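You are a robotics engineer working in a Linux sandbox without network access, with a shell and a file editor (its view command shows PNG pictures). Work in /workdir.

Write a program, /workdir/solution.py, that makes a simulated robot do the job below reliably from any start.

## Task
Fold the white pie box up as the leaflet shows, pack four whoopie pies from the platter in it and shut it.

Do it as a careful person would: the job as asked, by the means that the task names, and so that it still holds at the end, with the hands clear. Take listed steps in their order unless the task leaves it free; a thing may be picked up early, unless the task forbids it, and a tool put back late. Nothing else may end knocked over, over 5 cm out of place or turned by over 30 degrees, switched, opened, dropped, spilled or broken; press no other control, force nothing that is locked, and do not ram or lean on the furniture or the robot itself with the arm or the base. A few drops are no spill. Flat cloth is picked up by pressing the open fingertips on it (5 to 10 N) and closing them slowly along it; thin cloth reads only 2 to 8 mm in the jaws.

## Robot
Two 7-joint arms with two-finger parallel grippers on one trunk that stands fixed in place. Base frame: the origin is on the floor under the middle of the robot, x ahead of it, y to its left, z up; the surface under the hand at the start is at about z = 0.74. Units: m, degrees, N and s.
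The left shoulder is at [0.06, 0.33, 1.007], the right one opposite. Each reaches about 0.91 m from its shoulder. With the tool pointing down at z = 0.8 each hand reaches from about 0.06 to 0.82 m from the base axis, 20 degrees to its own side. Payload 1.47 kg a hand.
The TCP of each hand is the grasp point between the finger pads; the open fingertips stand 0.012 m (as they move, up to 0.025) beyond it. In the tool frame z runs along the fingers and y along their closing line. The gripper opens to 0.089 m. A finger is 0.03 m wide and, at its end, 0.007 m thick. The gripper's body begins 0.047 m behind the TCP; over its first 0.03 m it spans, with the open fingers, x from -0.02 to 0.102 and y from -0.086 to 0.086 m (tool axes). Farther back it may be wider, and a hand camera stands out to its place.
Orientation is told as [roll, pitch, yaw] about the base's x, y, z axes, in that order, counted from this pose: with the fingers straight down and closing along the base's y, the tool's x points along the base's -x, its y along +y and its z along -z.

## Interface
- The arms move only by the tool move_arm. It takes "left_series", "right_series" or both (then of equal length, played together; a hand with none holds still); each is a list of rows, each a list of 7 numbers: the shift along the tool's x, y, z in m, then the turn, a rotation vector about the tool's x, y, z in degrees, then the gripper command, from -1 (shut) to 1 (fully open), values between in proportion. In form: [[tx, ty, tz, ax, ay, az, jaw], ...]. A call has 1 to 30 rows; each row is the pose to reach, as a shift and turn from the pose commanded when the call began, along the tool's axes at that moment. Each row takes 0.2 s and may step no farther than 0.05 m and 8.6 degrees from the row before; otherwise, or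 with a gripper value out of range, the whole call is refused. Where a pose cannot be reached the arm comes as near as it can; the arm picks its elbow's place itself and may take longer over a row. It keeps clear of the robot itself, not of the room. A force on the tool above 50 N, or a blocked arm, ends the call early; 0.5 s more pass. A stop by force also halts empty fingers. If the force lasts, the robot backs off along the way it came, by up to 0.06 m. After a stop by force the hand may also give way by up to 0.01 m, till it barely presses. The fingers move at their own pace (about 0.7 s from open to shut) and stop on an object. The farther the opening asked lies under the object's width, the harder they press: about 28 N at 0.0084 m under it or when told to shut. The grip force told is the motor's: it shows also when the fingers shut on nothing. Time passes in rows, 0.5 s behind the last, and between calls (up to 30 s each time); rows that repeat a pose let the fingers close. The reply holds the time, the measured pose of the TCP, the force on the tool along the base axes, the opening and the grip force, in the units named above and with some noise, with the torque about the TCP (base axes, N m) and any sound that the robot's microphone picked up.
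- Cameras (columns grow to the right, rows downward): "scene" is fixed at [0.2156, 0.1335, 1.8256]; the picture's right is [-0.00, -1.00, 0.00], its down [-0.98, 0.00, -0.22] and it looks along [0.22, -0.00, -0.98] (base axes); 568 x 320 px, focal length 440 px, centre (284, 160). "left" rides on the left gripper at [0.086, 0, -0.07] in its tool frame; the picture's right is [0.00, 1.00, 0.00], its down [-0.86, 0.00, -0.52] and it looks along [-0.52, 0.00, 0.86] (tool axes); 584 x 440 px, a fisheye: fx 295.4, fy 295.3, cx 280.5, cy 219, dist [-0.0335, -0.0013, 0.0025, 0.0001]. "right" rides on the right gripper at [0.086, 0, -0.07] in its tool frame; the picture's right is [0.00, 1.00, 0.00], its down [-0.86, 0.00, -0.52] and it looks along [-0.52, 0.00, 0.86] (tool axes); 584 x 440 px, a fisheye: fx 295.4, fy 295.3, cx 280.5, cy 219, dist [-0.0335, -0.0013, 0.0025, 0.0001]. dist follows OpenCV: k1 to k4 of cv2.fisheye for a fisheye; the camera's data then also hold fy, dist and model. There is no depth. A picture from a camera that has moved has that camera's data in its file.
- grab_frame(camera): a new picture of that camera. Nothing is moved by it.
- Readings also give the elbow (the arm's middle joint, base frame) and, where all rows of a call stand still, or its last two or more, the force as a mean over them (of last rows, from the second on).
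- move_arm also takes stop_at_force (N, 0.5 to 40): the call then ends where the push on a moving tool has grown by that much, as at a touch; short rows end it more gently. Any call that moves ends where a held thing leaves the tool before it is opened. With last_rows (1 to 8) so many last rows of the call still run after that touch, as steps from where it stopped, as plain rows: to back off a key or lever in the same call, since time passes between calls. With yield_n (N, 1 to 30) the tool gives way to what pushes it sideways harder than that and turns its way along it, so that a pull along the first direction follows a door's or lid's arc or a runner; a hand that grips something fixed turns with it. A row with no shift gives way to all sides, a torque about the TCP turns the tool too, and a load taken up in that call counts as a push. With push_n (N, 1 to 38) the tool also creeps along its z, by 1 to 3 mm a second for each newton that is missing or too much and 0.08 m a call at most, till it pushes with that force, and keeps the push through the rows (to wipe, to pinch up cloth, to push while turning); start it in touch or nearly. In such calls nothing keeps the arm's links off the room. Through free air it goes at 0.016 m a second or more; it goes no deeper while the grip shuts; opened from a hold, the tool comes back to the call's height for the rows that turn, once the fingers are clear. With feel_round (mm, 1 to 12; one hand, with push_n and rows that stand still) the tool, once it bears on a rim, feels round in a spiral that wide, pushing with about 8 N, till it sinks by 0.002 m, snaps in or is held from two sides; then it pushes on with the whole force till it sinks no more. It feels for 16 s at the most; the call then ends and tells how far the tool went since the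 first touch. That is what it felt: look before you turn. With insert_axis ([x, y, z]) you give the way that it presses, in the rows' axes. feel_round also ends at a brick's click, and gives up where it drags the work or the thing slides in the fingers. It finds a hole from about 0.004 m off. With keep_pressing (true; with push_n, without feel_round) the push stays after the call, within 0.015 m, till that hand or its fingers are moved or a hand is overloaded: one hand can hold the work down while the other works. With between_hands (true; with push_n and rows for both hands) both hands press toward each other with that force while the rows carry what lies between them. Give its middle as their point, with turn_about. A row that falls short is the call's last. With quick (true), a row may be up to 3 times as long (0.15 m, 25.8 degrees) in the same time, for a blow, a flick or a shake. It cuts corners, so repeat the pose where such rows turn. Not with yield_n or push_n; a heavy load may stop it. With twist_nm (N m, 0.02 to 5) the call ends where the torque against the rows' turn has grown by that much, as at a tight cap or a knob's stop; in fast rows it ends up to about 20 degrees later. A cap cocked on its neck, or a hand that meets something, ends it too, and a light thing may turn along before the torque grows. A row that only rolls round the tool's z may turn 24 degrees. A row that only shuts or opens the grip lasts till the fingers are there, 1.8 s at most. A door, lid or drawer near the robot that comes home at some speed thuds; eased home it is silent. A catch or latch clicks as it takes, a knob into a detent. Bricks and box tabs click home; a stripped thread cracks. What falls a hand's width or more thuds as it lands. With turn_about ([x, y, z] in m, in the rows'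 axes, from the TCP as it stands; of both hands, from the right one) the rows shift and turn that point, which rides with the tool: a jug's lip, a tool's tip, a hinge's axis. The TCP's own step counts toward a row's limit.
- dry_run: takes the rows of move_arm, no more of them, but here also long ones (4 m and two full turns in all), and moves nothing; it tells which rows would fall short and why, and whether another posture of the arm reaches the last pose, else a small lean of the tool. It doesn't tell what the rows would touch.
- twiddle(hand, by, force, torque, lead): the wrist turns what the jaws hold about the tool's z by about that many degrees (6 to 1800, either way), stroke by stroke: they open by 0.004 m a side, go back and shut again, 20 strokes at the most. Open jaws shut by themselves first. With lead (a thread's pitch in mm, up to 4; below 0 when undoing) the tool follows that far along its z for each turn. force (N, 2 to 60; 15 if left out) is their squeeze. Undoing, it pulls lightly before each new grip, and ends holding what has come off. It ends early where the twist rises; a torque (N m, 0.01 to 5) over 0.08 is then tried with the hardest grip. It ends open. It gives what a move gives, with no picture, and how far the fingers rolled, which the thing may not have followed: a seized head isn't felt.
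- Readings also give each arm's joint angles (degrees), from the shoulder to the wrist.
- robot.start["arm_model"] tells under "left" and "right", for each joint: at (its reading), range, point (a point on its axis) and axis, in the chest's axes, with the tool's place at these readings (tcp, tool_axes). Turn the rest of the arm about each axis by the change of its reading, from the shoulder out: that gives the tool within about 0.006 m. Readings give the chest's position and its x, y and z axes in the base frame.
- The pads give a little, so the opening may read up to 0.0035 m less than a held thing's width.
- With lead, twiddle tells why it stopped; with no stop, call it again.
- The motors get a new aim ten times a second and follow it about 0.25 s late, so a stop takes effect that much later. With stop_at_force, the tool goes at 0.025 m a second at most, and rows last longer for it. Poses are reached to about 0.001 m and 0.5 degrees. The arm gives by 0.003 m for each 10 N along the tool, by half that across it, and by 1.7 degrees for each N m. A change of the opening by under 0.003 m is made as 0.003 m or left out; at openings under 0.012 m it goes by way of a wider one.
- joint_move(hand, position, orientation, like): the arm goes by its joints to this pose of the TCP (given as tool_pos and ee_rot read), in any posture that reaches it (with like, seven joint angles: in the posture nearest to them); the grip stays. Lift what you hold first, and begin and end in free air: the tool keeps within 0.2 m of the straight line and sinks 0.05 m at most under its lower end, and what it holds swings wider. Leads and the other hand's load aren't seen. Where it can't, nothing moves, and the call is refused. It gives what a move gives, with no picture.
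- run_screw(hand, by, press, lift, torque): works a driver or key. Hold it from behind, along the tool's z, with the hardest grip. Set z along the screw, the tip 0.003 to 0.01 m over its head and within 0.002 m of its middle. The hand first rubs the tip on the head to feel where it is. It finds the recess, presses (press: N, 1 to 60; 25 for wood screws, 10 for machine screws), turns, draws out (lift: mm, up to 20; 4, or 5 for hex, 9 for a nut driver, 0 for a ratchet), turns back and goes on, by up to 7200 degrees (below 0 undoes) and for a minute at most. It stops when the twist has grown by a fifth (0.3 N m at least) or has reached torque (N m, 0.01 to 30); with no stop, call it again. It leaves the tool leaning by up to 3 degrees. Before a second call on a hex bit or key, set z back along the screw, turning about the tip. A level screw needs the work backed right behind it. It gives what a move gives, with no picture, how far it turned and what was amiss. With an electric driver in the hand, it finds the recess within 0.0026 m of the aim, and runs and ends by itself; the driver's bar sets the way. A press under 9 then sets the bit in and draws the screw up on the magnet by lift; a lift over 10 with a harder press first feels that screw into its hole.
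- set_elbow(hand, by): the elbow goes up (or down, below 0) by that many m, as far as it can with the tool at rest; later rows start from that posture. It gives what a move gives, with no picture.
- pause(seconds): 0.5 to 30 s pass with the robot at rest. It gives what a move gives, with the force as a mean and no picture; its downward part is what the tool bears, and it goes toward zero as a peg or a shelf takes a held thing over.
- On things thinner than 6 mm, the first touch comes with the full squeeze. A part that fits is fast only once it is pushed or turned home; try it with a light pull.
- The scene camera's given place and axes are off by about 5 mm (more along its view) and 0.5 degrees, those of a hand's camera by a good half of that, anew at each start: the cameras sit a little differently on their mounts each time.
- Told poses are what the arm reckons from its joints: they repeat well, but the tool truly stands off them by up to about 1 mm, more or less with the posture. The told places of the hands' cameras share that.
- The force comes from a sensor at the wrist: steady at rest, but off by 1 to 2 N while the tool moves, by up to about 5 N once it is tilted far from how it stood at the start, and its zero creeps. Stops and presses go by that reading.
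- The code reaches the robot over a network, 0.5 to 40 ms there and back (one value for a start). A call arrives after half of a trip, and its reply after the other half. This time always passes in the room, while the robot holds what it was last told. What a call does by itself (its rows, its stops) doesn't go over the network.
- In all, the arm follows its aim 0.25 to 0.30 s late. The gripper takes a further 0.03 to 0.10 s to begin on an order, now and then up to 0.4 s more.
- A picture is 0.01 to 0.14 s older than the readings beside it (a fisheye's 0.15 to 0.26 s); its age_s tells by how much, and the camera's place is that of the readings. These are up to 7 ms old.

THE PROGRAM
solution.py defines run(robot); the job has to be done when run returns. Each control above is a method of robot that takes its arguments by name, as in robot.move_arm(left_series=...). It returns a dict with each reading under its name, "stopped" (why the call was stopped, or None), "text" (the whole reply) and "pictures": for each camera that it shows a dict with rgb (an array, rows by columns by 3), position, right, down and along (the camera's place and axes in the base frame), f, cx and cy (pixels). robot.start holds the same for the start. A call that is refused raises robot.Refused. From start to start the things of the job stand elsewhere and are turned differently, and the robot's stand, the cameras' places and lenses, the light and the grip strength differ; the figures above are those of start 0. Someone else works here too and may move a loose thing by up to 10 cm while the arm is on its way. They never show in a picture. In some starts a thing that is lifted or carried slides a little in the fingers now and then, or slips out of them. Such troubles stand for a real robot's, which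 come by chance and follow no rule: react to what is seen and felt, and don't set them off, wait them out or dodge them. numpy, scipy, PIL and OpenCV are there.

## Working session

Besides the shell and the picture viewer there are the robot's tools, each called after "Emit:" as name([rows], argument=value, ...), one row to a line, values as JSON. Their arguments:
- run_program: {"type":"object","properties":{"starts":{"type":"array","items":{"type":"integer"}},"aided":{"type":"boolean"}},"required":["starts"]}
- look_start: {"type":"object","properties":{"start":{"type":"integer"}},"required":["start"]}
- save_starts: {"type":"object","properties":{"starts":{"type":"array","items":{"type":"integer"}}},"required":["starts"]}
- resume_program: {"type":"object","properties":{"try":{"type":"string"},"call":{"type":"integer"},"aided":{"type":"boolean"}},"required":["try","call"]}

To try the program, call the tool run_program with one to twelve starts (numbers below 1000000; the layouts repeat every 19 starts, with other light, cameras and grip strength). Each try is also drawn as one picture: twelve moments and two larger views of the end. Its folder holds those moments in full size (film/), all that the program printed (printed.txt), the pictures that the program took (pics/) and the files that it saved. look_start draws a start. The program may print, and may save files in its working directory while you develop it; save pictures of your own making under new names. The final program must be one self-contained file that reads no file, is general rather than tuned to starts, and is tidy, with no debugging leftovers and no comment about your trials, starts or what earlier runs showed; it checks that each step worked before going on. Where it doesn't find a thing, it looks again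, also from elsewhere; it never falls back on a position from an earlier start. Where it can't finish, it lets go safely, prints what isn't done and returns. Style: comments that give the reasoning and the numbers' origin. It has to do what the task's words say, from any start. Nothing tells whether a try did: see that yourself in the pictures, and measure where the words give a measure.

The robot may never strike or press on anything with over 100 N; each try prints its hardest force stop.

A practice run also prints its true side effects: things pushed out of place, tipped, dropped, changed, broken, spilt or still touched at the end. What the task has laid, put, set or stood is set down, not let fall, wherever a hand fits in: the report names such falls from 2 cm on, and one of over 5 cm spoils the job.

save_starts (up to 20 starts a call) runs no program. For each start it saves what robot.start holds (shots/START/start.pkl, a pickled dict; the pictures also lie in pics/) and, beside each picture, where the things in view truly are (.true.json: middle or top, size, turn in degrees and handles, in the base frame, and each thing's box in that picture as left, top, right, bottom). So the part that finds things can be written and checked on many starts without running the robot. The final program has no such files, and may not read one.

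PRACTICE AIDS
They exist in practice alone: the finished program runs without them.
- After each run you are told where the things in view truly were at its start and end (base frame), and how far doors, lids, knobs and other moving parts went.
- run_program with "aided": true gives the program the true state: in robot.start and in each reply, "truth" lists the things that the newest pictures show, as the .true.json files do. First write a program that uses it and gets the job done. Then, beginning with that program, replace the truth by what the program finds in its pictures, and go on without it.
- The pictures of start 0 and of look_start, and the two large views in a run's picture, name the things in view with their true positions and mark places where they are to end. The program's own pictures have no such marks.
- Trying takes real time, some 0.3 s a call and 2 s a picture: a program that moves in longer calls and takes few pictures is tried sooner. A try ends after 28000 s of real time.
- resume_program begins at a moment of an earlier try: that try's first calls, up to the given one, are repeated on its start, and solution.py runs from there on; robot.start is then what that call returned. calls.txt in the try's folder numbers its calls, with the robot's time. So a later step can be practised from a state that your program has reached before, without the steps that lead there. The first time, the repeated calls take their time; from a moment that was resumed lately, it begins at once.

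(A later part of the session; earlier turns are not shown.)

```bash
cd /workdir && cat src/c_ground.py src/d_arms.py
```

```text
class Ground:
    """Which parts of the table are free, gathered from all looks so far."""

    def __init__(self):
        self.table = np.zeros(MAP_SHAPE, bool)
        self.free = np.zeros(MAP_SHAPE, bool)

    def add(self, views, box):
        hidden = [grown(view.silhouette(box), 9) > 0 for view in views]
        blue = np.any([view.cardness < -0.5 for view in views], 0)
        other = np.any([view.seen & ~mask for view, mask in zip(views, hidden)], 0)
        self.table |= blue
        self.free = blue | np.all(hidden, 0) | ((self.free | np.any(hidden, 0)) & ~other)

    def room(self):
        """Two maps of distance: to the things on the table, and to the table's edge."""
        def distance(mask):
            mask = mask.astype(np.uint8)
            return CELL * (cv2.distanceTransform(mask, cv2.DIST_L2, 5)
                           - cv2.distanceTransform(1 - mask, cv2.DIST_L2, 5) - 0.5)

        # Bluish patches off the table are small; 2000 cells are a hand's area.
        _, parts, stats, _ = cv2.connectedComponentsWithStats(grown(self.table, -9))
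        large = 1 + np.flatnonzero(stats[1:, cv2.CC_STAT_AREA] > 2000)
        top = grown(fill([MAP_POINTS[np.isin(parts, large)]]), 9)
        things = grown(top, -9) & ~cv2.medianBlur(self.free.astype(np.uint8), 5)
        return distance(things == 0), distance(top)


def patch(u0, u1, v0, v1):
    return np.array([(u, v, 0) for u in np.linspace(u0, u1, 5) for v in np.linspace(v0, v1, 9)])


# The table that the fingers need beside the card in each step. Half of a fingertip may stand
# over the near edge; on the far side the whole hand has to pass the leaflet.
FOOTROOM = {
    'near side': patch(-170, -142, -30, 30),
    'far side': patch(142, 186, -35, 35),
    'front ears': patch(115, 145, -135, -121),
    'front wall': patch(-35, 35, -250, -205),
    'near wing': patch(-158, -130, 215, 275),
    'far wing': patch(130, 174, 210, 280),
    'flap': patch(-35, 35, 373, 415),
    'front grip': patch(-25, 25, -120, -96),
}
BASE = patch(-92, 92, -97, 97)
RIGHT_SHOULDER, RIGHT_REACH = vec(60, -330), 725  # with the tool upright; only the far ear is near it


def plan_move(ground, box, needs, wishes, best_y):
    """Frames along which to slide the box so that the next step has room, and if possible the
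    later ones too; none if it is well placed. The window for the place is where both arms reach
    every grip of those steps."""
    things, edge = ground.room()
    outline = np.vstack([corners[:-2] + k * (corners[2:] - corners[:-2])
                         for corners in Box(0, 0, 0, box.folds).corners().values()
                         for k in np.linspace(0, 1, 12)])

    def least(room, frame, points):
        return sample(room, cells(frame.world(points))[None]).min()

    def clearance(frame, steps):
        feet = np.vstack([BASE] + [FOOTROOM[step] for step in steps])
        spare = RIGHT_REACH - 12 - np.linalg.norm(frame.world((130, -128, 0))[:2] - RIGHT_SHOULDER)
        return min(least(things, frame, outline), least(things, frame, feet), least(edge, frame, feet),
                   spare if 'front ears' in steps else np.inf)

    def best(steps):
        def merit(frame):
            return min(clearance(frame, steps), 18) - np.abs(frame.place - ideal) @ (0.05, 0.1, 0.4)

        return max((Frame(*(ideal + change)) for change in itertools.product(
            range(-50, 61, 5), range(-20, 41, 10), range(-8, 9, 4))), key=merit)

    ideal = vec(425, best_y, 0)
    if (np.abs(box.place - ideal - (5, 10, 0)) < (60, 35, 10)).all() and clearance(box, needs) > 3:
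        return []
    goal = best(needs + wishes)
    if clearance(goal, needs + wishes) < 7:
        goal = best(needs)
    if clearance(goal, needs) < 0:
        raise Trouble('there is no room on the table to work on the box')

    def way(back, aside, turned):
        via = Frame(*(box.place + (-back, aside, turned * (goal.yaw - box.yaw))))
        return box.towards(via, 10) + via.towards(goal, 10) if back or aside else box.towards(goal, 10)

    def safety(frames):
        # The start can't be chosen, so near it the card only has to come no closer to anything.
        rooms = [min(least(things, frame, outline), least(edge, frame, BASE) + 40) for frame in frames]
        return min(np.min(rooms + 2.0 * np.maximum(0, 4 - np.arange(len(rooms)))), 10) - 0.1 * len(frames)

    return max(itertools.starmap(way, itertools.product((0, 20, 40, -20), (0, 20, 40), (0, 0.5))), key=safety)


# ---------------------------------------------------------------------------------- moving

WIDE = 88.9  # the gripper's full opening


class Arms:
    """Moves the hands through poses (TCP, tool axes, opening) given in the base frame."""

    def __init__(self, robot):
        self.robot, self.reply = robot, robot.start
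        self.aim = {hand: (*self.measured(hand), self.opening(hand)) for hand in (L, R)}
        self.pressing = set()
        self.clicks = 0

    def measured(self, hand):
        turn = Rotation.from_euler('xyz', self.reply[hand + '_ee_rot'], degrees=True)
        return 1000 * np.array(self.reply[hand + '_tool_pos']), turn.as_matrix() @ DOWN

    def opening(self, hand):
        return 1000 * self.reply[hand + '_opening']

    def force(self, hand):
        return np.array(self.reply.get(hand + '_mean force', self.reply[hand + '_wrist_force']))

    def tips(self, hand):
        position, axes = self.measured(hand)
        return position + tip_reach(self.opening(hand)) * axes[:, 2]

    def picture(self, hand):
        return self.robot.grab_frame(camera=hand)['pictures'][hand]

    def give(self, hand):
        """The tool's shift per newton in this posture. Springy joints account for most of it; the
        figures are fitted to presses on the table. Aiming off by this times a force applies it."""
        model = self.robot.start['arm_model'][hand]
        turn, shift, axes, points = np.eye(3), np.zeros(3), [], []
        changes = np.subtract(self.reply[hand + '_joint angles'], model['at'])
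        for axis, point, change in zip(model['axis'], model['point'], changes):
            axes.append(turn @ axis)
            points.append(turn @ point + shift)
            joint = about(axes[-1], change)
            turn, shift = joint @ turn, joint @ (shift - points[-1]) + points[-1]
        levers = np.cross(axes, turn @ model['tcp'] + shift - np.array(points)).T
        along = self.aim[hand][1][:, 2]
        return (levers * 1300 / vec(1500, 1500, 1000, 1000, 1000, 800, 800) @ levers.T
                + 0.16 * np.eye(3) + 0.08 * np.outer(along, along))

    def play(self, paths, carrying=False, **options):
        """Play one pose a row for each hand. Returns whether the robot stopped early."""
        # A hand that gets no rows relaxes, so one that presses is told to stay.
        paths = {**{hand: [self.aim[hand]] for hand in self.pressing}, **paths}
        count = max(map(len, paths.values()))
        paths = {hand: list(path) + [path[-1]] * (count - len(path)) for hand, path in paths.items()}
        done = resumed = 0
        while done < count:
            series = {hand + '_series': [self.row(hand, pose) for pose in path[done:done + 30]]
                      for hand, path in paths.items()}
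            self.reply = self.robot.move_arm(**series, **options)
            self.clicks += self.reply['text'].count('click')
            for hand, path in paths.items():
                self.aim[hand] = path[done:done + 30][-1]
            why = self.reply['stopped']
            if not why:
                done += 30
                continue
            for hand in paths:  # a stop makes the measured poses the commanded ones
                position, axes = self.measured(hand)
                same = Rotation.from_matrix(self.aim[hand][1].T @ axes).magnitude() < np.radians(1)
                self.aim[hand] = position, self.aim[hand][1] if same else axes, self.aim[hand][2]
            row = re.search(r'row (\d+)', why)
            if 'held thing' in why and carrying:
                return True
            if 'held thing' in why and row and resumed < 3:
                # Card that gives between the fingers can be taken for a lost load.
                done, resumed = done + int(row[1]) - 1, resumed + 1
                paths = self.rejoin(paths, done)
                count = len(next(iter(paths.values())))
            elif 'stop_at_force' in options and 'limit' not in why:
                return True
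            else:
                raise Trouble(why)
        return False

    def rejoin(self, paths, row):
        """Put in the rows that lead from where the hands stopped back to their paths."""
        leads = {hand: self.route(hand, [path[row]])[:-1] for hand, path in paths.items()}
        count = max(map(len, leads.values()))
        return {hand: path[:row] + leads[hand] + [path[row]] * (count - len(leads[hand])) + path[row:]
                for hand, path in paths.items()}

    def row(self, hand, pose):
        position, axes, _ = self.aim[hand]
        return [*((pose[0] - position) @ axes / 1000).tolist(),
                *Rotation.from_matrix(axes.T @ pose[1]).as_rotvec(degrees=True).tolist(),
                float(np.clip(2 * pose[2] / WIDE - 1, -1, 1))]

    def route(self, hand, poses, step=45):
        """Straight lines through the poses, within the 50 mm and 8.6 degrees that a row may go."""
        rows, (start, axes, _) = [], self.aim[hand]
        for position, goal, opening in poses:
            turn = Rotation.from_matrix(axes.T @ goal).as_rotvec(degrees=True)
            count = int(max(np.linalg.norm(position - start) / step, np.linalg.norm(turn) / 8) - 1e-6) + 1
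            rows += [(start + (position - start) * k, axes @ about(turn, k), opening)
                     for k in np.arange(1, count + 1) / count]
            start, axes = position, goal
        return rows

    def go_both(self, ways, step=45, wait=0, **options):
        paths = {hand: self.route(hand, poses, step) for hand, poses in ways.items()}
        return self.play({hand: path + path[-1:] * wait for hand, path in paths.items()}, **options)

    def go(self, hand, *poses, **options):
        return self.go_both({hand: poses}, **options)

    def offset(self, hand, by):
        return shifted(self.aim[hand], np.asarray(by, float))

    def raised(self, hand, height):
        """The present pose with the fingertips at least this high over the table."""
        position, axes, opening = self.aim[hand]
        return self.offset(hand, UP * max(0, TABLE + height - position[2] - tip_reach(opening) * axes[2, 2]))

    def jaw(self, hand, opening, wait=2):
        self.go(hand, (*self.aim[hand][:2], opening), wait=wait)

    def touch(self, hand, depth=15):
        """Go down until the fingertips bear 2 N; returns their height over the table."""
        if not self.go(hand, self.offset(hand, -depth * UP), step=5, stop_at_force=2):
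            raise Trouble('the fingertips met nothing')
        return self.tips(hand)[2] - TABLE

    def press(self, hand, force):
        """Press down from a touch and stay so. Returns a function giving the pose that adds a
        further force to the press."""
        touching, give = self.aim[hand], self.give(hand)

        def pushing(extra=0):
            return shifted(touching, give @ (extra - force * UP))

        self.go(hand, pushing(), step=4)
        self.pressing.add(hand)
        return pushing

    def ease(self, hand):
        """Take a press back straight off the card; going up from the aim would drag it along."""
        self.pressing.discard(hand)
        self.go(hand, (self.measured(hand)[0] + 3 * UP, *self.aim[hand][1:]), step=5)

    def heading(self, hand):
        """The tool's yaw, counted the way round that this wrist can turn."""
        y_axis = self.aim[hand][1][:, 1]
        low = -45 if hand == L else -315
        return (np.degrees(np.arctan2(-y_axis[0], y_axis[1])) - low) % 360 + low

    def face(self, yaws):
        """Spin upright hands about their own axes, which may go at 24 degrees a row."""
        for _ in range(2):  # a row's turn is told from the call's start, so it must stay under 180
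            turns = {hand: np.clip(yaw - self.heading(hand), -170, 170) for hand, yaw in yaws.items()}
            count = int(np.ceil(max(map(abs, turns.values())) / 22 - 0.02))
            if count:
                self.play({hand: [(self.aim[hand][0], self.aim[hand][1] @ rz(-turn * k / count), self.aim[hand][2])
                                  for k in range(1, count + 1)] for hand, turn in turns.items()})
```

```bash
cd /workdir && cat src/e_job.py
```

```text
# ---------------------------------------------------------------------------------- folding

class Lever:
    """Raises a panel that lies flat on the table, where no finger fits under it. One fingertip
    pushes into the panel's free edge and lifts it by friction; the hand then twists so that the
    other finger, now under the card, takes over. The other hand holds the card down meanwhile."""

    def __init__(self, job, hand, crease, out, across, length, lift, push, turn=np.eye(3)):
        self.job, self.arms, self.box, self.hand = job, job.arms, job.box, hand
        self.crease, self.out, self.across = vec(*crease, 0), vec(*out, 0), vec(*across, 0)
        self.length, self.lift, self.push, self.turn = length, lift, push, turn
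        self.edge = self.floor = 0.0

    def pose(self, out, up, twist=0, lean=0):
        """The foremost finger corner this far out from the crease, the lowest this high."""
        turn = about(np.cross(self.across, self.out), twist) @ about(np.cross(UP, self.across), lean)
        corners = np.array([27 * k * self.across - 15 * self.out for k in (-1, 1)]) @ turn.T
        tips = (self.crease + self.out * (out + self.edge - (corners @ self.out).min())
                + UP * (up + self.floor - corners[:, 2].min()))
        return self.box.pose(tips, turn @ self.turn, 40)

    def approach(self, spot, tilt, force):
        arms, hand, holder = self.arms, self.hand, OTHER[self.hand]
        arms.go(hand, self.pose(self.length + 9, 80, 5), wait=1)
        self.job.confirm(hand)
        arms.go(hand, self.pose(self.length + 9, 9, 5), wait=1)
        self.floor = arms.touch(hand)
        if abs(self.floor) > 2.2:
            raise Trouble('the fingers did not land on the table beside the card')
        self.unloaded, self.give = arms.force(hand), arms.give(hand)
        self.holding = self.job.hold(holder, spot, tilt, force)

    def play(self, rows):
        """Rows are (out, up, push inwards, push upwards, twist, lean). The holding hand pushes
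        back against most of the inward force. Returns the force against the fingers."""
        out = self.box.axes @ self.out
        forces = [UP * row[3] - out * row[2] for row in rows]
        self.arms.play({
            self.hand: [shifted(self.pose(*row[:2], *row[4:]), self.give @ force)
                        for row, force in zip(rows, forces)],
            OTHER[self.hand]: [self.holding(-0.75 * force * (1, 1, 0)) for force in forces]})
        return (self.arms.force(self.hand) - self.unloaded) @ out

    def stroke(self):
        """Bring the panel upright and ease it back to where it stays."""
        length, push = self.length, self.push
        self.play([(length + 4, 0, 0, -2, 5)] + [(length, 0, push * k, -2.5, 5) for k in (0, 0.3, 0.65, 1, 1)])
        self.edge += (self.arms.measured(self.hand)[0] - self.pose(length, 0, 5)[0]) @ self.box.axes @ self.out

        def lift(angle):  # the crease's resistance at the edge: it yields at 14 degrees, then softens
            return self.lift * np.interp(angle, (0, 14, 60, 90), (0, 1, 0.75, 0.65))

        gap = 7  # leaning 8 degrees lifts the first finger this far, and the card with it
        first = np.degrees(gap / length)
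        rows = [(length, 0, push, lift(first * k) - 1, 5, 8 * k) for k in (0.1, 0.25, 0.45, 0.65, 0.85, 1)]
        rows += [(length, 0, 0.9 * push, lift(first) - 1, twist, 8) for twist in (3, 1, -1, -3, -5)]
        for angle in np.r_[np.linspace(first, 30, int(length / 10))[1:], np.arange(36, 89, 6.5)]:
            inwards = min(0.9 * push, 1.25 * lift(angle) / sind(angle))
            upwards = max(-1, (lift(angle) - inwards * sind(angle)) / cosd(angle))
            below = np.interp(angle, (25, 88), (gap, 2 * gap))
            rows.append((length * cosd(angle), length * sind(angle) - below, inwards, upwards, -5, 8))
        self.play(rows + rows[-1:])
        self.play([(length * cosd(angle) + clear, length * sind(angle) - 2 * gap, 0, 0, -5, 8)
                   for angle, clear in ((80, 0), (70, 0), (60, 0), (50, 1), (42, 4), (38, 8))])

    def leave(self):
        self.arms.go(self.hand, self.pose(self.length + 12, 0.6 * self.length), self.pose(self.length + 12, 100))


OTHER = {L: R, R: L}
HOME = {L: (170, 20), R: (-90, 0)}  # v and yaw of the hands over the box between steps
HOME_HEIGHT = 255                   # from here each camera sees nearly the whole blank
LEAN_AWAY = {L: rx(-35), R: rx(35)}  # a holding hand leans to its own side, clear of the other
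PLACES = ((36, 37), (-36, 37), (36, -35), (-36, -35))


class Job:
    def __init__(self, robot):
        self.arms, self.ground = Arms(robot), Ground()
        self.mounts = {L: np.zeros(6), R: np.zeros(6)}
        self.box = None

    # ------------------------------------------------------------------------------ looking

    def view(self, hand):
        return View(hand, self.arms.picture(hand), self.mounts[hand])

    def home(self, over):
        """Both hands straight up out of the work, then high above this place, open for the view."""
        arms = self.arms
        for hand in list(arms.pressing):
            arms.ease(hand)
        arms.go_both({hand: [arms.raised(hand, 100),
                             Frame(*over[:2]).pose((0, v, HOME_HEIGHT), rz(arms.heading(hand)), WIDE)]
                      for hand, (v, _) in HOME.items()})
        arms.face({hand: yaw for hand, (_, yaw) in HOME.items()})
        arms.go_both({hand: [arms.aim[hand]] for hand in HOME})

    def survey(self):
        """Find the flat blank. Seen from opposite headings, a camera's mounting error shows with
        opposite signs, so the same fit also takes it from 3 mm down to about 1."""
        self.home((400, 150))
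        views = [self.view(hand) for hand in (L, R)]
        self.arms.face({L: 180, R: -180})
        self.arms.go_both({hand: [self.arms.offset(hand, (30, 60, 0))] for hand in (L, R)}, wait=2)
        views += [self.view(hand) for hand in (L, R)]
        box = search_box(views, Box(430, 200, 0), np.arange(-60, 61, 5))
        self.box, quality = fit_box(views, box, {}, self.mounts)
        self.ground.add(views, self.box)
        return quality

    def look(self, expected=None):
        """Go home and fit the box again, starting from the folds expected after the last step."""
        expected = expected or {}
        self.home(self.box.place)
        views = [self.view(hand) for hand in (L, R)]
        box = self.box.folded(expected)
        spread = {name: 20 if name in expected else 2 for name, angle in box.folds.items()
                  if angle or name in expected}
        self.box, quality = fit_box(views, box, spread)
        self.ground.add(views, self.box)
        return quality

    def confirm(self, hand):
        """Just before touching, check that the box still stands where it was seen."""
        self.view(hand)

    # ------------------------------------------------------------------------------ handling

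    def hold(self, hand, spot, tilt, force):
        self.arms.go(hand, self.box.pose((*spot, 90), tilt), self.box.pose((*spot, 11), tilt), wait=1)
        self.arms.touch(hand)
        return self.arms.press(hand, force)

    def pinch(self, hand, wall, turn):
        """Take an upright panel between the fingers at this point."""
        arms, box = self.arms, self.box
        above = vec(wall[0] * 1.05, wall[1], 100)
        arms.go(hand, box.pose(above, turn, 44), wait=1)
        self.confirm(hand)
        arms.go(hand, box.pose((*above[:2], wall[2]), turn, 44))
        arms.go(hand, box.pose(wall, turn, 20), wait=1)
        arms.go(hand, box.pose(wall, turn, 0), wait=3)
        if not 1 < arms.opening(hand) < 5:
            raise Trouble('the fingers did not close on the card')
        arms.pressing.add(hand)

    def unpinch(self, hand):
        self.arms.pressing.discard(hand)
        self.arms.jaw(hand, 36)

    def make_room(self, needs, wishes, best_y):
        for _ in range(3):
            way = plan_move(self.ground, self.box, needs, wishes, best_y)
            if not way:
                return
            (self.slide_tray if self.box.folds['inner wall'] else self.slide_blank)(way)
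            self.box = Box(*way[-1].place, self.box.folds)
            self.look()

    def slide_blank(self, way):
        """Two fingertips far apart press with 8 N and draw the blank along; it takes 2.6 N each."""
        arms, box = self.arms, self.box
        spots, turns = {L: vec(0, 210, 0), R: vec(0, -125, 0)}, {L: rz(45), R: rz(-30)}

        def pose(frame, hand, height):
            return frame.pose(spots[hand] + height * UP, turns[hand])

        arms.go_both({hand: [pose(box, hand, 80)] for hand in spots}, wait=1)
        self.confirm(L)
        arms.go_both({hand: [pose(box, hand, 12)] for hand in spots}, wait=1)
        heights = {hand: arms.touch(hand) for hand in spots}
        paths = {}
        for hand, height in heights.items():
            give = arms.give(hand)
            poses = [pose(frame, hand, height) for frame in [box] + way]
            moves = [np.zeros(3)] + [b[0] - a[0] for a, b in zip(poses, poses[1:])]
            paths[hand] = [shifted(each, give @ (2.6 * move / (np.linalg.norm(move) + 0.5) - 8 * UP))
                           for each, move in zip(poses, moves)]
            paths[hand] += [paths[hand][-1], pose(way[-1], hand, height + 2)]
        arms.play(paths)

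    def slide_tray(self, way):
        arms = self.arms

        def pose(frame, height, opening):
            return frame.pose((0, -93, height), opening=opening)

        arms.go(R, pose(self.box, 85, 40), wait=1)
        self.confirm(R)
        arms.go(R, pose(self.box, 25, 40))
        arms.go(R, pose(self.box, 25, 18), wait=1)
        arms.go(R, pose(self.box, 25, 0), wait=3)
        arms.go(R, *[pose(frame, 25, 0) for frame in way], wait=2)
        arms.go(R, pose(way[-1], 25, 36), wait=2)

    # ------------------------------------------------------------------------------ the steps

    def raise_side(self, sign):
        name = SIDE_NAME[sign] + ' side'
        self.make_room([name], ['far side', 'front ears', 'front wall'], 260)
        hand = R if sign == NEAR else L
        lever = Lever(self, hand, (sign * 91.5, 0), (sign, 0), (0, sign), 50.5, 5.6, 12)
        lever.approach((-sign * 10, -sign * 15), LEAN_AWAY[OTHER[hand]], 24)
        lever.stroke()
        lever.play([(50, 22, 0, 0, -2, 4), (50, 24, 0, 0)])
        rows = [(36, 25, 0, 0), (26, 30, 2, 0), (15, 34, 3, 0), (5, 34, 4, 0), (-5, 34, 4, 0), (-13, 34, 4, -1),
                (-21, 34, 4, -2), (-28, 33, 4, -3), (-33, 31, 4, -3), (-36, 29, 4, -4)]
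        lever.play(rows + rows[-1:] * 20)
        lever.play([(out, up, 0, 0) for out, up in ((-33, 32), (-28, 38), (-15, 46), (0, 53), (10, 60), (10, 90))])
        self.arms.go(hand, self.box.pose((sign * 90, 120 * sign, 130), opening=40))
        return {name: 81}

    def fold_ears(self, end, signs):
        arms, box = self.arms, self.box
        hand, along = (R, -1) if end == 'front' else (L, 1)
        self.hold(OTHER[hand], (0, 20 if hand == R else 10), LEAN_AWAY[OTHER[hand]], 17)
        for sign in signs:
            def pose(u, v, height=22):
                return box.pose((sign * u, along * v, height))

            arms.go(hand, pose(130, 128, 90), wait=1)
            self.confirm(hand)
            arms.go(hand, pose(130, 128))
            arms.go(hand, pose(78, 128), pose(55, 115), pose(57, 69), step=12, wait=15)
            arms.go(hand, pose(55, 110), pose(55, 112, 90), step=20)
        arms.go(hand, box.pose((0, along * 200, 130)))
        return {f'{SIDE_NAME[sign]} {end} ear': 86 for sign in signs}

    def raise_front(self):
        self.make_room(['front wall'], [], 260)
        self.arms.face({R: -90})
        lever = Lever(self, R, (0, -96.5), (0, -1), (-1, 0), 108, 2.6, 8, rz(-90))
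        lever.approach((0, 0), LEAN_AWAY[L], 22)
        lever.stroke()
        lever.leave()
        return {'front wall': 39}

    def roll_front(self):
        arms, box = self.arms, self.box

        def face(wall, roll, along=38):
            """A point on the inner wall's outer face and its normal, for these two angles."""
            normal = vec(0, -sind(wall + roll), -cosd(wall + roll))
            ahead = vec(0, -cosd(wall + roll), sind(wall + roll))
            top = vec(0, -96.5 - 51.2 * cosd(wall), 1.5 + 51.2 * sind(wall))
            return top + along * ahead + 7 * (ahead if roll <= 90 else vec(0, 1, 0)) + 1.5 * normal, normal

        def across(tilt):
            return vec(0, cosd(tilt), sind(tilt))

        def shut_on(point, normal, tilt):
            return box.pose(point + 7 * abs(across(tilt) @ normal) * normal, rx(tilt))

        def inner_on(point, tilt, opening):
            return box.pose(point - across(tilt) * opening / 2, rx(tilt), opening)

        def outer_on(height, tilt, opening):
            return box.pose(vec(0, -98, height) + across(tilt) * opening / 2, rx(tilt), opening)

        def squeeze(height, tilt):
            arms.go(R, (*outer_on(height, tilt, arms.opening(R))[:2], 0), wait=3)

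        arms.face({L: 90})
        self.pinch(L, (91.5, 35, 22), rx(-30) @ rz(90))
        rest = box.folds['front wall']
        clear = -117 - 108 * cosd(rest)
        arms.go(R, box.pose((0, clear - 5, 115), rx(30)), box.pose((0, clear, 108 * sind(rest) - 20), rx(30)))
        arms.go(R, *[shut_on(*face(wall, 0, 36), 30) for wall in np.linspace(rest - 4, 85, 6)], step=16)
        give = arms.give(R)
        arms.go(R, *[shifted(shut_on(*face(90, roll, 36), 30), -give @ box.axes @ face(90, roll)[1] * min(5, roll / 10))
                     for roll in (0, 15, 30, 45, 60, 75, 85, 95, 100)], step=8, wait=10)
        arms.go(R, *[shut_on(*face(wall, roll), tilt) for wall, roll, tilt in (
            (90, 90, 32), (80, 75, 36), (70, 65, 40), (55, 60, 43), (40, 55, 45), (30, 50, 45))], step=12)
        arms.go(R, inner_on(face(30, 50)[0], 45, 62), step=8, wait=3)
        for wall, roll, tilt in ((45, 60, 45), (55, 63, 45), (65, 65, 45), (75, 70, 44), (83, 78, 41)):
            arms.go(R, inner_on(face(wall, roll)[0], tilt, 62), step=8, wait=1)
        for roll, tilt in ((90, 35), (105, 30), (120, 24), (135, 17), (150, 11)):
            point, normal = face(90, roll)
            arms.go(R, shifted(inner_on(point, tilt, (point[1] + 98) / cosd(tilt)), give @ (-5 * normal[2] * UP)),
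                    step=6, wait=2)
        arms.go(R, outer_on(6, 5, 29), step=3, wait=2)
        arms.go(R, outer_on(6, 3, 23), step=3, wait=2)
        for height in (6, 9, 12, 15, 18):
            squeeze(height, 3)
            if arms.opening(R) < 14:
                break
        for height in (12, 9, 7):
            squeeze(height, 0)
        closed = arms.opening(R) < 11.5
        arms.jaw(R, 40)
        if not closed:
            raise Trouble('the inner wall did not close on the front wall')
        self.unpinch(L)
        arms.go_both({L: [arms.raised(L, 100), box.pose((60, 120, 140), rz(90), 36)],
                      R: [arms.raised(R, 80)]})
        arms.go(R, box.pose((0, -92, 80)), wait=3)
        arms.go(R, box.pose((0, -92, 64)), wait=1)
        arms.touch(R)
        arms.press(R, 28)
        arms.go(R, arms.aim[R], wait=15)
        arms.ease(R)
        return {'front wall': 89.5, 'wall top': 85, 'inner wall': 94, 'near side': 89, 'far side': 89,
                'near front ear': 89.5, 'far front ear': 89.5}

    def crease_wing(self, sign):
        name = SIDE_NAME[sign] + ' wing'
        self.make_room([name, 'front grip'], ['far wing', 'flap'], 130)
        self.arms.face({R: -180 if sign == NEAR else 0})
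        lever = Lever(self, L, (sign * 87, 245), (sign, 0), (0, 1), 42.5, 6, 12)
        lever.approach((-sign * 22, 228), rx(42) @ rz(180 * (sign == NEAR)), 24)
        lever.stroke()
        length, radius, top = 42.5, 30.5, 160
        lever.play([(length, 18, 0, 0, -2, 4), (length, 19.5, 0, 0)])
        rows = [(length * cosd(angle) + 1.5, min(radius, length * sind(angle) - 8), 3 * (angle > 50), 0)
                for angle in (45, 60, 75, 90)]
        rows += [(radius * cosd(angle) + 1.5 * sind(angle), 1.5 + radius * sind(angle) - 1.5 * cosd(angle),
                  5 * sind(angle), 5 * cosd(angle)) for angle in np.arange(100, top + 1, 10)]
        lever.play(rows + rows[-1:] * 20)
        lever.play([((radius + clear) * cosd(angle), (radius + clear) * sind(angle) + 3, 0, 0) for angle, clear in (
            (top - 8, 0), (top - 25, 2), (top - 45, 5), (105, 12), (90, 22), (85, 60))])
        self.arms.go(L, self.box.pose((sign * 100, 340, 130), opening=40))
        return {name: 92}

    def crease_flap(self):
        self.make_room(['flap', 'front grip'], [], 130)
        self.arms.face({L: 270})
        lever = Lever(self, L, (0, 330.5), (0, 1), (1, 0), 42.5, 6, 12, rz(-90))
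        lever.approach((-15, 225), rx(42), 24)
        lever.stroke()
        lever.leave()
        return {'flap': 45}

    def raise_lid(self):
        arms, box = self.arms, self.box
        crease, grip = vec(0, 96.5, 1.5), vec(87, 270, 20)

        def pose(angle, opening=0, above=0):
            return box.pose(crease + rx(angle) @ (grip + above * UP - crease), rx(angle - 25) @ rz(-90), opening)

        arms.face({L: 270})
        self.hold(R, (0, 10), LEAN_AWAY[R], 18)
        self.pinch(L, grip, rx(-25) @ rz(-90))
        arms.go(L, *map(pose, [*range(5, 90, 5), 88]), step=20, wait=12)
        arms.go(L, *map(pose, range(80, 30, -5)), step=20, wait=1)
        self.unpinch(L)
        arms.go(L, pose(35, 36, 90))
        return {'back wall': 31}

    def pack(self):
        arms, box = self.arms, self.box
        for place in PLACES:
            arms.go(L, box.pose((0, 260, HOME_HEIGHT + 20), rz(20), WIDE))
            arms.go(R, Frame(490, -170).pose((0, 0, HOME_HEIGHT), opening=WIDE), wait=1)
            pie = Frame(*self.find_pie()[:2], box.yaw - 45)
            arms.go(R, pie.pose((0, 0, 70), opening=74), wait=1)
            pie = Frame(*self.find_pie(pie)[:2], box.yaw - 45)
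            arms.go(R, pie.pose((0, 0, 50), opening=74), pie.pose((0, 0, 17), opening=74), step=25, wait=1)
            arms.go(R, pie.pose((0, 0, 17), opening=56), wait=1)
            arms.go(R, pie.pose((0, 0, 17), opening=47), wait=3)
            arms.go(R, pie.pose((0, 0, 72), opening=47), step=20, carrying=True, wait=1)
            self.view(R)
            arms.go(R, box.pose((*place, 72), rz(-45), 47), step=30, carrying=True, wait=1)
            self.view(R)
            arms.go(R, box.pose((*place, 14), rz(-45), 47), step=20, carrying=True)
            arms.go(R, box.pose((*place, 8), rz(-45), 47), step=3, carrying=True, wait=1)
            arms.go(R, box.pose((*place, 8), rz(-45), 64), wait=2)
            arms.go(R, box.pose((*place, 90), rz(-45), 64), step=30)
            self.look()
            box = self.box

    def shut(self):
        arms, box = self.arms, self.box

        def corner(point, tilt, way):
            """The shut fingers with their narrow face towards way * v and that face's tip here."""
            return box.pose(vec(*point) - way * 15 * vec(0, cosd(tilt), sind(tilt)), rx(tilt) @ rz(90 * way))

        def on_lid(wall, lid, along, inwards):
            return (vec(0, 96.5 + 51.2 * cosd(wall), 1.5 + 51.2 * sind(wall))
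                    + rx(wall + lid) @ vec(0, along, inwards))

        def behind_lid(wall, lid, along, tilt):
            return corner(on_lid(wall, lid, along, -1.5), tilt, -1)

        def on_flap(lid, flap):
            return corner(on_lid(90, lid, 182.8 + 26 * cosd(flap) + 1.5 * sind(flap),
                                 26 * sind(flap) - 1.5 * cosd(flap)), 12, 1)

        arms.face({L: 270, R: -270})
        arms.go(R, corner((0, -115, 100), 15, 1), wait=1)
        self.confirm(R)
        arms.go(R, corner((0, -108, 30), 15, 1), corner((0, -98, 30), 15, 1))
        arms.go(L, corner((0, 400, 240), -10, -1), corner((0, 385, 45), -30, -1), behind_lid(10, 0, 168, -30))
        arms.go(L, *[behind_lid(*each, -30) for each in (
            (20, 0, 168), (35, 0, 166), (50, 0, 165), (65, 0, 164), (80, 0, 162), (90, 0, 160), (90, 15, 157),
            (90, 30, 155))], behind_lid(90, 45, 153, -24), step=15, wait=1)
        arms.go(R, corner((0, -150, 40), 12, 1), corner((0, -150, 170), 12, 1))
        arms.go(L, behind_lid(90, 54, 152, -20), behind_lid(90, 62, 152, -16), step=15, wait=1)
        self.view(R)
        arms.go(R, shifted(on_flap(62, 45), 25 * UP))
        arms.go(R, on_flap(63, 51), step=8, wait=1)
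        arms.pressing.add(R)
        arms.go(L, arms.offset(L, box.axes @ (0, 10, 20)), step=8)
        arms.go(L, corner((0, 120, 130), -16, -1), corner((0, 112, 44), -16, -1))
        backing = corner((0, 98, 44), -16, -1)
        arms.go(L, backing, step=5, wait=1)
        self.view(R)
        give = {hand: arms.give(hand) for hand in (L, R)}
        for lid, flap in ((63, 60), (63, 70), (63, 80), (64, 90), (66, 100), (70, 104), (74, 104), (77, 103), (80, 101)):
            force = box.axes @ vec(0, sind(lid), -cosd(lid)) * 5 * min(1, (flap - 45) / 50)
            arms.go_both({R: [shifted(on_flap(lid, flap), give[R] @ force)],
                          L: [shifted(backing, -give[L] @ (force * (1, 1, 0)))]}, step=4, wait=1)
        arms.go_both({R: [shifted(on_flap(80, 97), box.axes @ (0, -8, 0))], L: [backing]}, step=3, wait=2)
        arms.pressing.clear()
        arms.go(R, arms.offset(R, box.axes @ (0, -10, 0)), arms.offset(R, box.axes @ (0, -10, 45)),
                box.pose((0, -62, 105), rz(90)))
        arms.go(R, box.pose((0, -66, 80), rz(90)), box.pose((0, -66, 53), rz(90)), step=3, wait=10)
        arms.go(R, box.pose((0, -66, 70), rz(90)), step=4)
        arms.go(L, arms.offset(L, box.axes @ (0, 20, 0)))
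        return {'back wall': 88, 'lid': 92, 'flap': 87, 'near back ear': 89.5, 'far back ear': 89.5}

    def run(self):
        self.survey()
        for step in self.steps():
            self.look(step())

    def steps(self):
        def front_ears():
            self.make_room(['front ears'], ['front wall'], 260)
            return self.fold_ears('front', (NEAR, FAR))

        def back_ears():
            self.make_room(['front grip'], ['near wing', 'far wing', 'flap'], 130)
            return self.fold_ears('back', (NEAR, FAR))

        return [lambda: self.raise_side(NEAR), lambda: self.raise_side(FAR),
                front_ears, self.raise_front, self.roll_front, back_ears,
                lambda: self.crease_wing(NEAR), lambda: self.crease_wing(FAR), self.crease_flap,
                self.raise_lid, self.pack, self.shut]


def run(robot):
    Job(robot).run()
```

```bash
cd /workdir && cat dev/dbg.py dev/aided.py dev/tv.py tools.py mont.py; ls runs | tail; ls runs/035_start17; ls runs/035_start17/pics | tr '\n' ' '
```

```text
# ================================================================= development hooks
import sys, traceback, functools
np.set_printoptions(suppress=True, precision=1, linewidth=200)
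_log = open('log.txt', 'w')
def log(*a):
    _log.write(' '.join(str(x) for x in a) + '\n'); _log.flush()
class Spy:
    def __init__(s, robot):
        s.r = robot; s.start = robot.start; s.Refused = robot.Refused; s.n = 0; s.T = {}; s.pies = []; s.job = None
    def __getattr__(s, name):
        def call(**kw):
            r = getattr(s.r, name)(**kw); s.n += 1
            t = r.get('truth')
            if t:
                t = t['things'] if isinstance(t, dict) else t
                s.pies = [x for x in t if x['name'] == 'whoopie pie']
                s.T = {x['name'].replace('white pie box ', '').replace('left ', 'near ').replace('right ', 'far ').replace('lid wing', 'wing').replace('lid flap', 'flap'): x for x in t}
            if name != 'grab_frame':
                extra = [l[:260] for l in r['text'].split('\n') if not l.startswith(('left_', 'right_', 'time_s', 'chest', 'left joints', 'right joints')) and 'as much as was asked' not in l and 'stops so far' not in l]
                if extra: log('   >>', s.n, extra)
                f = sys._getframe(1); where = []
                while f and len(where) < 2:
                    if f.f_code.co_qualname.split('.')[0] in ('Job', 'Lever'): where.append('%s:%d' % (f.f_code.co_name, f.f_lineno))
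                    f = f.f_back
                if s.job and s.job.box and not where[0].startswith('home'):
                    a = s.job.arms; old = a.reply; a.reply = r; F = s.job.box
                    log('     #%d t%.0f' % (s.n, r['time_s']), '<'.join(where), *['| %s %s F%s w%.1f g%.0f' % (h[0], F.local(a.tips(h)), a.force(h) @ F.axes, a.opening(h), r[h + '_grip_force']) for h in (L, R) if h + '_series' in kw], s.changed())
                    a.reply = old
            return r
        return call
    def folds(s): return {k: v['now'] for k, v in s.T.items() if 'now' in v}
    def changed(s):
        old = s.__dict__.setdefault('old', {}); new = s.folds()
        if 'white pie box' in s.T:
            b = s.T['white pie box']; new.update(X=b['centre'][0] * 1000, Y=b['centre'][1] * 1000, Z=b['centre'][2] * 1000, yaw=b['yaw'])
        c = {k: round(v, 1) for k, v in new.items() if abs(v - old.get(k, 0)) > 1.5}; old.update(c)
        return c or ''
    def frame(s):
        P = {'front wall': (0, -96.5), 'back wall': (0, 96.5), 'near side': (-91.5, 0), 'far side': (91.5, 0), 'white pie box': (0, 0)}
        K = [k for k in P if k in s.T]
        if 'white pie box' not in K: return None
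        U = np.array([P[k] for k in K], float); X = np.array([s.T[k].get('pivot', s.T[k]['centre'])[:2] for k in K]) * 1000
        if len(K) < 3: return vec(*X[-1], s.T['white pie box']['yaw'])
        u = U - U.mean(0); x = X - X.mean(0)
        yaw = np.degrees(np.arctan2((u[:, 0] * x[:, 1] - u[:, 1] * x[:, 0]).sum(), (u * x).sum()))
        return vec(*(X.mean(0) - rz(yaw)[:2, :2] @ U.mean(0)), yaw)
def _wrap(name):
    orig = getattr(Job, name)
    def f(self, *a, **k):
        q = orig(self, *a, **k); s = self.arms.robot; t = s.frame(); tf = s.folds()
        log('#%d %s' % (s.n, name.upper()), 'q', q if q is None else round(float(q), 2), self.box.place, 'err', None if t is None else self.box.place - t,
            {n: (round(float(v)), tf.get(n)) for n, v in self.box.folds.items() if (abs(v - tf[n]) > 3 if n in tf else False) or (a and a[0] and n in a[0])},
            'clicks', self.arms.clicks, 'pies', [tuple(np.round(self.box.local(np.array(p['centre']) * 1000)).tolist()) for p in s.pies] if name == 'survey' or self.box.folds['back wall'] else '')
        if name == 'survey': log('   mounts', self.mounts)
        if TRUTH and t is not None:
            self.box = Box(*t, {n: (tf.get(n, v) if v else 0.0) for n, v in self.box.folds.items()})
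        return q
    setattr(Job, name, f)
_wrap('look'); _wrap('survey')
def _step(name):
    orig = getattr(Job, name)
    def f(self, *a, **k):
        log('== %s' % name, *[x for x in a if not isinstance(x, list)], 'call', self.arms.robot.n, *([len(a[0]), a[0][-1].place] if name.startswith('slide') else []))
        return orig(self, *a, **k)
    setattr(Job, name, f)
for _n in 'raise_side fold_ears raise_front roll_front crease_wing crease_flap raise_lid pack shut slide_blank slide_tray'.split(): _step(_n)
def run(robot):
    s = Spy(robot); job = Job(s); s.job = job
    try: job.run()
    except Exception: log(traceback.format_exc())
    log('END', s.n, job.arms.reply['time_s'], s.folds())
TRUTH = True
def _find(self, near=None):
    self.view(R); s = self.arms.robot
    P = [np.array(p['centre']) * 1000 for p in s.pies]; P = [p for p in P if np.abs(self.box.local(p)[:2]).max() > 90]
    p = min(P, key=lambda p: np.linalg.norm(p - (near.origin if near else self.box.origin))); log('   pie', p)
    return p
Job.find_pie = _find
import sys,json,time,glob; sys.path.insert(0,'/workdir')
exec(open('/workdir/src/a_model.py').read()+open('/workdir/src/b_vision.py').read())
import tools
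from PIL import Image
np.set_printoptions(suppress=True,precision=2,linewidth=200)
def draw(v,box,s=2):
    im=cv2.resize(v.picture['rgb'],None,fx=s,fy=s,interpolation=cv2.INTER_CUBIC)
    ends,blend,at,al,out=v.rim(box)
    for p in v.pixels(np.c_[at,np.full(len(at),TABLE)]): cv2.circle(im,tuple(np.round((p+.5)*s-.5).astype(int).tolist()),1,(255,0,0),-1)
    e=v.edges(box,3)
    for p in e.target: cv2.circle(im,tuple(np.round((p+.5)*s-.5).astype(int).tolist()),1,(0,255,0),-1)
    return im[::-1,::-1]
import json,numpy as np,cv2
from PIL import Image
def load(p):
    c=json.load(open(p.replace('.png','.json')))
    c={k:(np.array(v) if isinstance(v,list) else v) for k,v in c.items()}
    c['rgb']=np.array(Image.open(p).convert('RGB'))
    return c
def project(c,P):
    d=np.asarray(P,float)-c['position']
    x,y,z=d@c['right'],d@c['down'],d@c['along']
    if c.get('model')=='fisheye':
        r=np.hypot(x,y)+1e-12; th=np.arctan2(r,z); k=c['dist']
        td=th*(1+k[0]*th**2+k[1]*th**4+k[2]*th**6+k[3]*th**8)
        return np.stack([c['cx']+c['f']*td*x/r,c['cy']+c['fy']*td*y/r],-1)
    return np.stack([c['cx']+c['f']*x/z,c['cy']+c['f']*y/z],-1)
def ortho(c,o,ex,ey,w,h,s):
    u,v=np.meshgrid(np.arange(w)*s,np.arange(h)*s)
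    P=np.asarray(o)+u[...,None]*np.asarray(ex)+v[...,None]*np.asarray(ey)
    q=project(c,P).astype(np.float32)
    return cv2.remap(c['rgb'],q[...,0],q[...,1],cv2.INTER_CUBIC)
import sys,glob
from PIL import Image,ImageDraw
def mont(fs,out,cols=3,rot=True,scale=1.0):
    ims=[Image.open(f).convert('RGB') for f in fs]
    ims=[im.rotate(180) if (rot and 'scene' not in f and 'film' not in f) else im for im,f in zip(ims,fs)]
    ims=[im.resize((int(im.width*scale),int(im.height*scale)),Image.LANCZOS) for im in ims]
    W=max(i.width for i in ims);H=max(i.height for i in ims)
    M=Image.new('RGB',(W*cols,H*((len(ims)+cols-1)//cols)))
    for i,(im,f) in enumerate(zip(ims,fs)):
        ImageDraw.Draw(im).text((3,3),f.split('/')[-1],fill=(255,255,0))
        M.paste(im,((i%cols)*W,(i//cols)*H))
    M.save(out)
if __name__=='__main__':
    mont(sys.argv[3:],sys.argv[1],int(sys.argv[2]))
027_start0
029_start0
030_start0
031_start0
032_start0
033_start0
034_start0
035_start17
035_start2
035_start9
calls.txt
film
film.png
log.txt
pics
printed.txt
solution.py
000_left.json 000_left.png 000_right.json 000_right.png 000_scene.json 000_scene.png 004_left.json 004_left.png 005_right.json 005_right.png 010_left.json 010_left.png 011_right.json 011_right.png 014_left.json 014_left.png 023_left.json 023_left.png 024_right.json 024_right.png 027_right.json 027_right.png 048_left.json 048_left.png 049_right.json 049_right.png 052_left.json 052_left.png 074_left.json 074_left.png 075_right.json 075_right.png 081_right.json 081_right.png 087_right.json 087_right.png 098_left.json 098_left.png 099_right.json 099_right.png 102_right.json 102_right.png 119_left.json 119_left.png 120_right.json 120_right.png 123_left.json 123_left.png 171_left.json 171_left.png 172_right.json 172_right.png 174_right.json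 174_right.png 183_left.json 183_left.png 184_right.json 184_right.png 189_left.json 189_left.png 195_left.json 195_left.png 205_left.json 205_left.png 206_right.json 206_right.png 210_left.json 210_left.png 231_left.json 231_left.png 232_right.json 232_right.png 234_left.json 234_left.png 255_left.json 255_left.png 256_right.json 256_right.png 260_left.json 260_left.png 276_left.json 276_left.png 277_right.json 277_right.png 285_left.json 285_left.png 299_left.json 299_left.png 300_right.json 300_right.png 303_right.json 303_right.png 305_right.json 305_right.png 310_right.json 310_right.png 312_right.json 312_right.png 321_left.json 321_left.png 322_right.json 322_right.png 325_right.json 325_right.png 327_right.json 327_right.png 332_right.json 332_right.png 334_right.json 334_right.png 343_left.json 343_left.png 344_right.json 344_right.png 347_right.json 347_right.png 349_right.json 349_right.png 354_right.json 354_right.png 356_right.json 356_right.png 364_left.json 364_left.png 365_right.json 365_right.png 369_right.json 369_right.png 371_right.json 371_right.png 376_right.json 376_right.png 378_right.json 378_right.png 386_left.json 386_left.png 387_right.json 387_right.png 390_left.json 390_left.png 391_right.json 391_right.png 396_right.json 396_right.png 403_right.json 403_right.png 409_right.json 409_right.png 429_left.json 429_left.png 430_right.json 430_right.png 
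```

```bash
cd /workdir && mkdir -p /tmp/v && P=runs/035_start17/pics && python3 mont.py /tmp/v/a.png 3 $P/303_right.png $P/305_right.png $P/310_right.png $P/312_right.png $P/322_right.png $P/369_right.png $P/378_right.png $P/387_right.png $P/430_right.png; cat $P/000_right.json | head -c 1500; grep -v '^     #' runs/035_start17/log.txt | cut -c1-330
```

```text
{"position": [0.3599, -0.1247, 1.0738], "right": [-0.0023, 1.0, -0.0009], "down": [0.8558, 0.0024, 0.5174], "along": [0.5174, 0.0004, -0.8558], "f": 295.4, "cx": 280.5, "cy": 219.0, "fy": 295.3, "dist": [-0.0335, -0.0013, 0.0025, 0.0001], "model": "fisheye", "age_s": 0.19}#10 SURVEY q 1.0 [503.6 290.1  -2.2] err [-0.3  0.7  0.1] {} clicks 0 pies [(84.0, -449.0, 26.0), (83.0, -363.0, 26.0), (176.0, -448.0, 26.0), (175.0, -362.0, 26.0)]
   mounts {'left': array([-0.9,  0.6, -4. ,  0. , -0.2,  0.1]), 'right': array([-0.5,  0.9,  3.8, -0. ,  0.1,  0.1])}
== raise_side -1 call 10
== slide_blank call 10 6 [485. 240.  -4.]
#21 LOOK q 0.99 [488.8 247.3  -3.6] err [0.4 0.6 0.2] {} clicks 0 pies 
#41 LOOK q 0.99 [489.8 248.5  -3.7] err [0.2 0.2 0.1] {'near side': (80, 79.7)} clicks 0 pies 
== raise_side 1 call 41
#61 LOOK q 0.98 [489.4 248.7  -3.6] err [0.  0.5 0.2] {'far side': (79, 80.8)} clicks 0 pies 
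== fold_ears front (-1, 1) call 61
#81 LOOK q 0.99 [489.5 248.5  -3.6] err [0.1 0.3 0.2] {'near side': (79, 75.5), 'near front ear': (86, 81.6), 'far front ear': (85, 80.2)} clicks 0 pies 
== raise_front call 81
#99 LOOK q 0.98 [489.  249.2  -3.6] err [ 0.   0.8 -0.1] {'front wall': (40, 39.5)} clicks 0 pies 
== roll_front call 99
   >> 119 ['stopped in row 3 (right hand): the held thing left the tool; the commanded pose is now the measured one']
   >> 137 ['heard: click, click']
#145 LOOK q 0.98 [488.3 248.1  -3.6] err [-0.7  0.5 -0.1] {'front wall': (90, 89.4), 'wall top': (85, 88.6), 'inner wall': (94, 90.6), 'near side': (90, 89.1), 'near front ear': (90, 89.6), 'far side': (88, 89.1), 'far front ear': (90, 89.6)} clicks 2 pies 
== slide_tray call 145 12 [480. 130.   0.]
#156 LOOK q 0.96 [478.9 131.3  -0.1] err [-0.5  0.9  0.2] {} clicks 2 pies 
== fold_ears back (-1, 1) call 156
#176 LOOK q 0.96 [480.2 132.1  -0. ] err [ 0.4  0.9 -0. ] {'near back ear': (86, 84.5), 'far back ear': (81, 83.5)} clicks 2 pies 
== crease_wing -1 call 176
#200 LOOK q 0.96 [481.1 131.5  -0.2] err [0.7 0.9 0.1] {'near wing': (90, 92.6)} clicks 2 pies 
== crease_wing 1 call 200
#221 LOOK q 0.95 [480.5 131.1  -0. ] err [ 0.5  0.8 -0. ] {'far wing': (92, 93.3)} clicks 2 pies 
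== crease_flap call 221
#241 LOOK q 0.95 [479.9 131.3  -0.1] err [ 0.   1.  -0.1] {'flap': (48, None)} clicks 2 pies 
== raise_lid call 241
   >> 252 ['the left wrist leant on something, up to 5 N']
#262 LOOK q 0.9 [480.  131.8   0.1] err [0.  1.4 0.1] {'back wall': (33, 33.0)} clicks 2 pies [(89.0, -294.0, 26.0), (92.0, -208.0, 26.0), (181.0, -296.0, 26.0), (183.0, -210.0, 26.0)]
== pack call 262
   pie [572. -76. 766.]
   pie [572. -76. 766.]
#283 LOOK q 0.92 [480.1 131.6   0.1] err [0.1 1.3 0.1] {} clicks 2 pies [(37.0, 35.0, 17.0), (90.0, -294.0, 26.0), (182.0, -296.0, 26.0), (184.0, -210.0, 26.0)]
   pie [664. -78. 766.]
   pie [664. -78. 766.]
#304 LOOK q 0.9 [479.4 131.8  -0. ] err [-0.6  1.5 -0. ] {} clicks 2 pies [(38.0, 35.0, 17.0), (-34.0, 36.0, 17.0), (183.0, -296.0, 26.0), (91.0, -294.0, 26.0)]
   pie [ 570. -162.  766.]
   pie [ 570. -162.  766.]
#325 LOOK q 0.9 [479.9 131.7   0. ] err [-0.1  1.4  0. ] {} clicks 2 pies [(37.0, 35.0, 17.0), (-35.0, 36.0, 17.0), (37.0, -37.0, 17.0), (182.0, -296.0, 26.0)]
   pie [ 662. -164.  766.]
   pie [ 662. -164.  766.]
#346 LOOK q 0.92 [479.9 132.    0. ] err [-0.1  1.6  0. ] {} clicks 2 pies [(37.0, 35.0, 17.0), (-35.0, 36.0, 17.0), (37.0, -37.0, 17.0), (-35.0, -37.0, 17.0)]
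#350 LOOK q 0.91 [479.9 131.9   0. ] err [-0.1  1.6  0. ] {} clicks 2 pies [(37.0, 35.0, 17.0), (-35.0, 36.0, 17.0), (37.0, -37.0, 17.0), (-35.0, -37.0, 17.0)]
== shut call 350
#387 LOOK q 0.94 [479.7 127.   -0.2] err [0.  0.3 0.1] {'back wall': (89, 87.6), 'lid': (88, 92.9), 'flap': (87, 86.8), 'near back ear': (90, 89.5), 'far back ear': (90, 89.5)} clicks 2 pies [(37.0, 36.0, 17.0), (-35.0, 37.0, 17.0), (37.0, -36.0, 17.0), (-36.0, -36.0, 17.0)]
END 387 575.1 {'wall top': 87.6, 'lid': 92.9, 'flap': 86.8, 'inner wall': 91.6, 'front wall': 89.4, 'near front ear': 89.6, 'far front ear': 89.6, 'back wall': 87.6, 'far back ear': 89.5, 'near back ear': 89.5}
```

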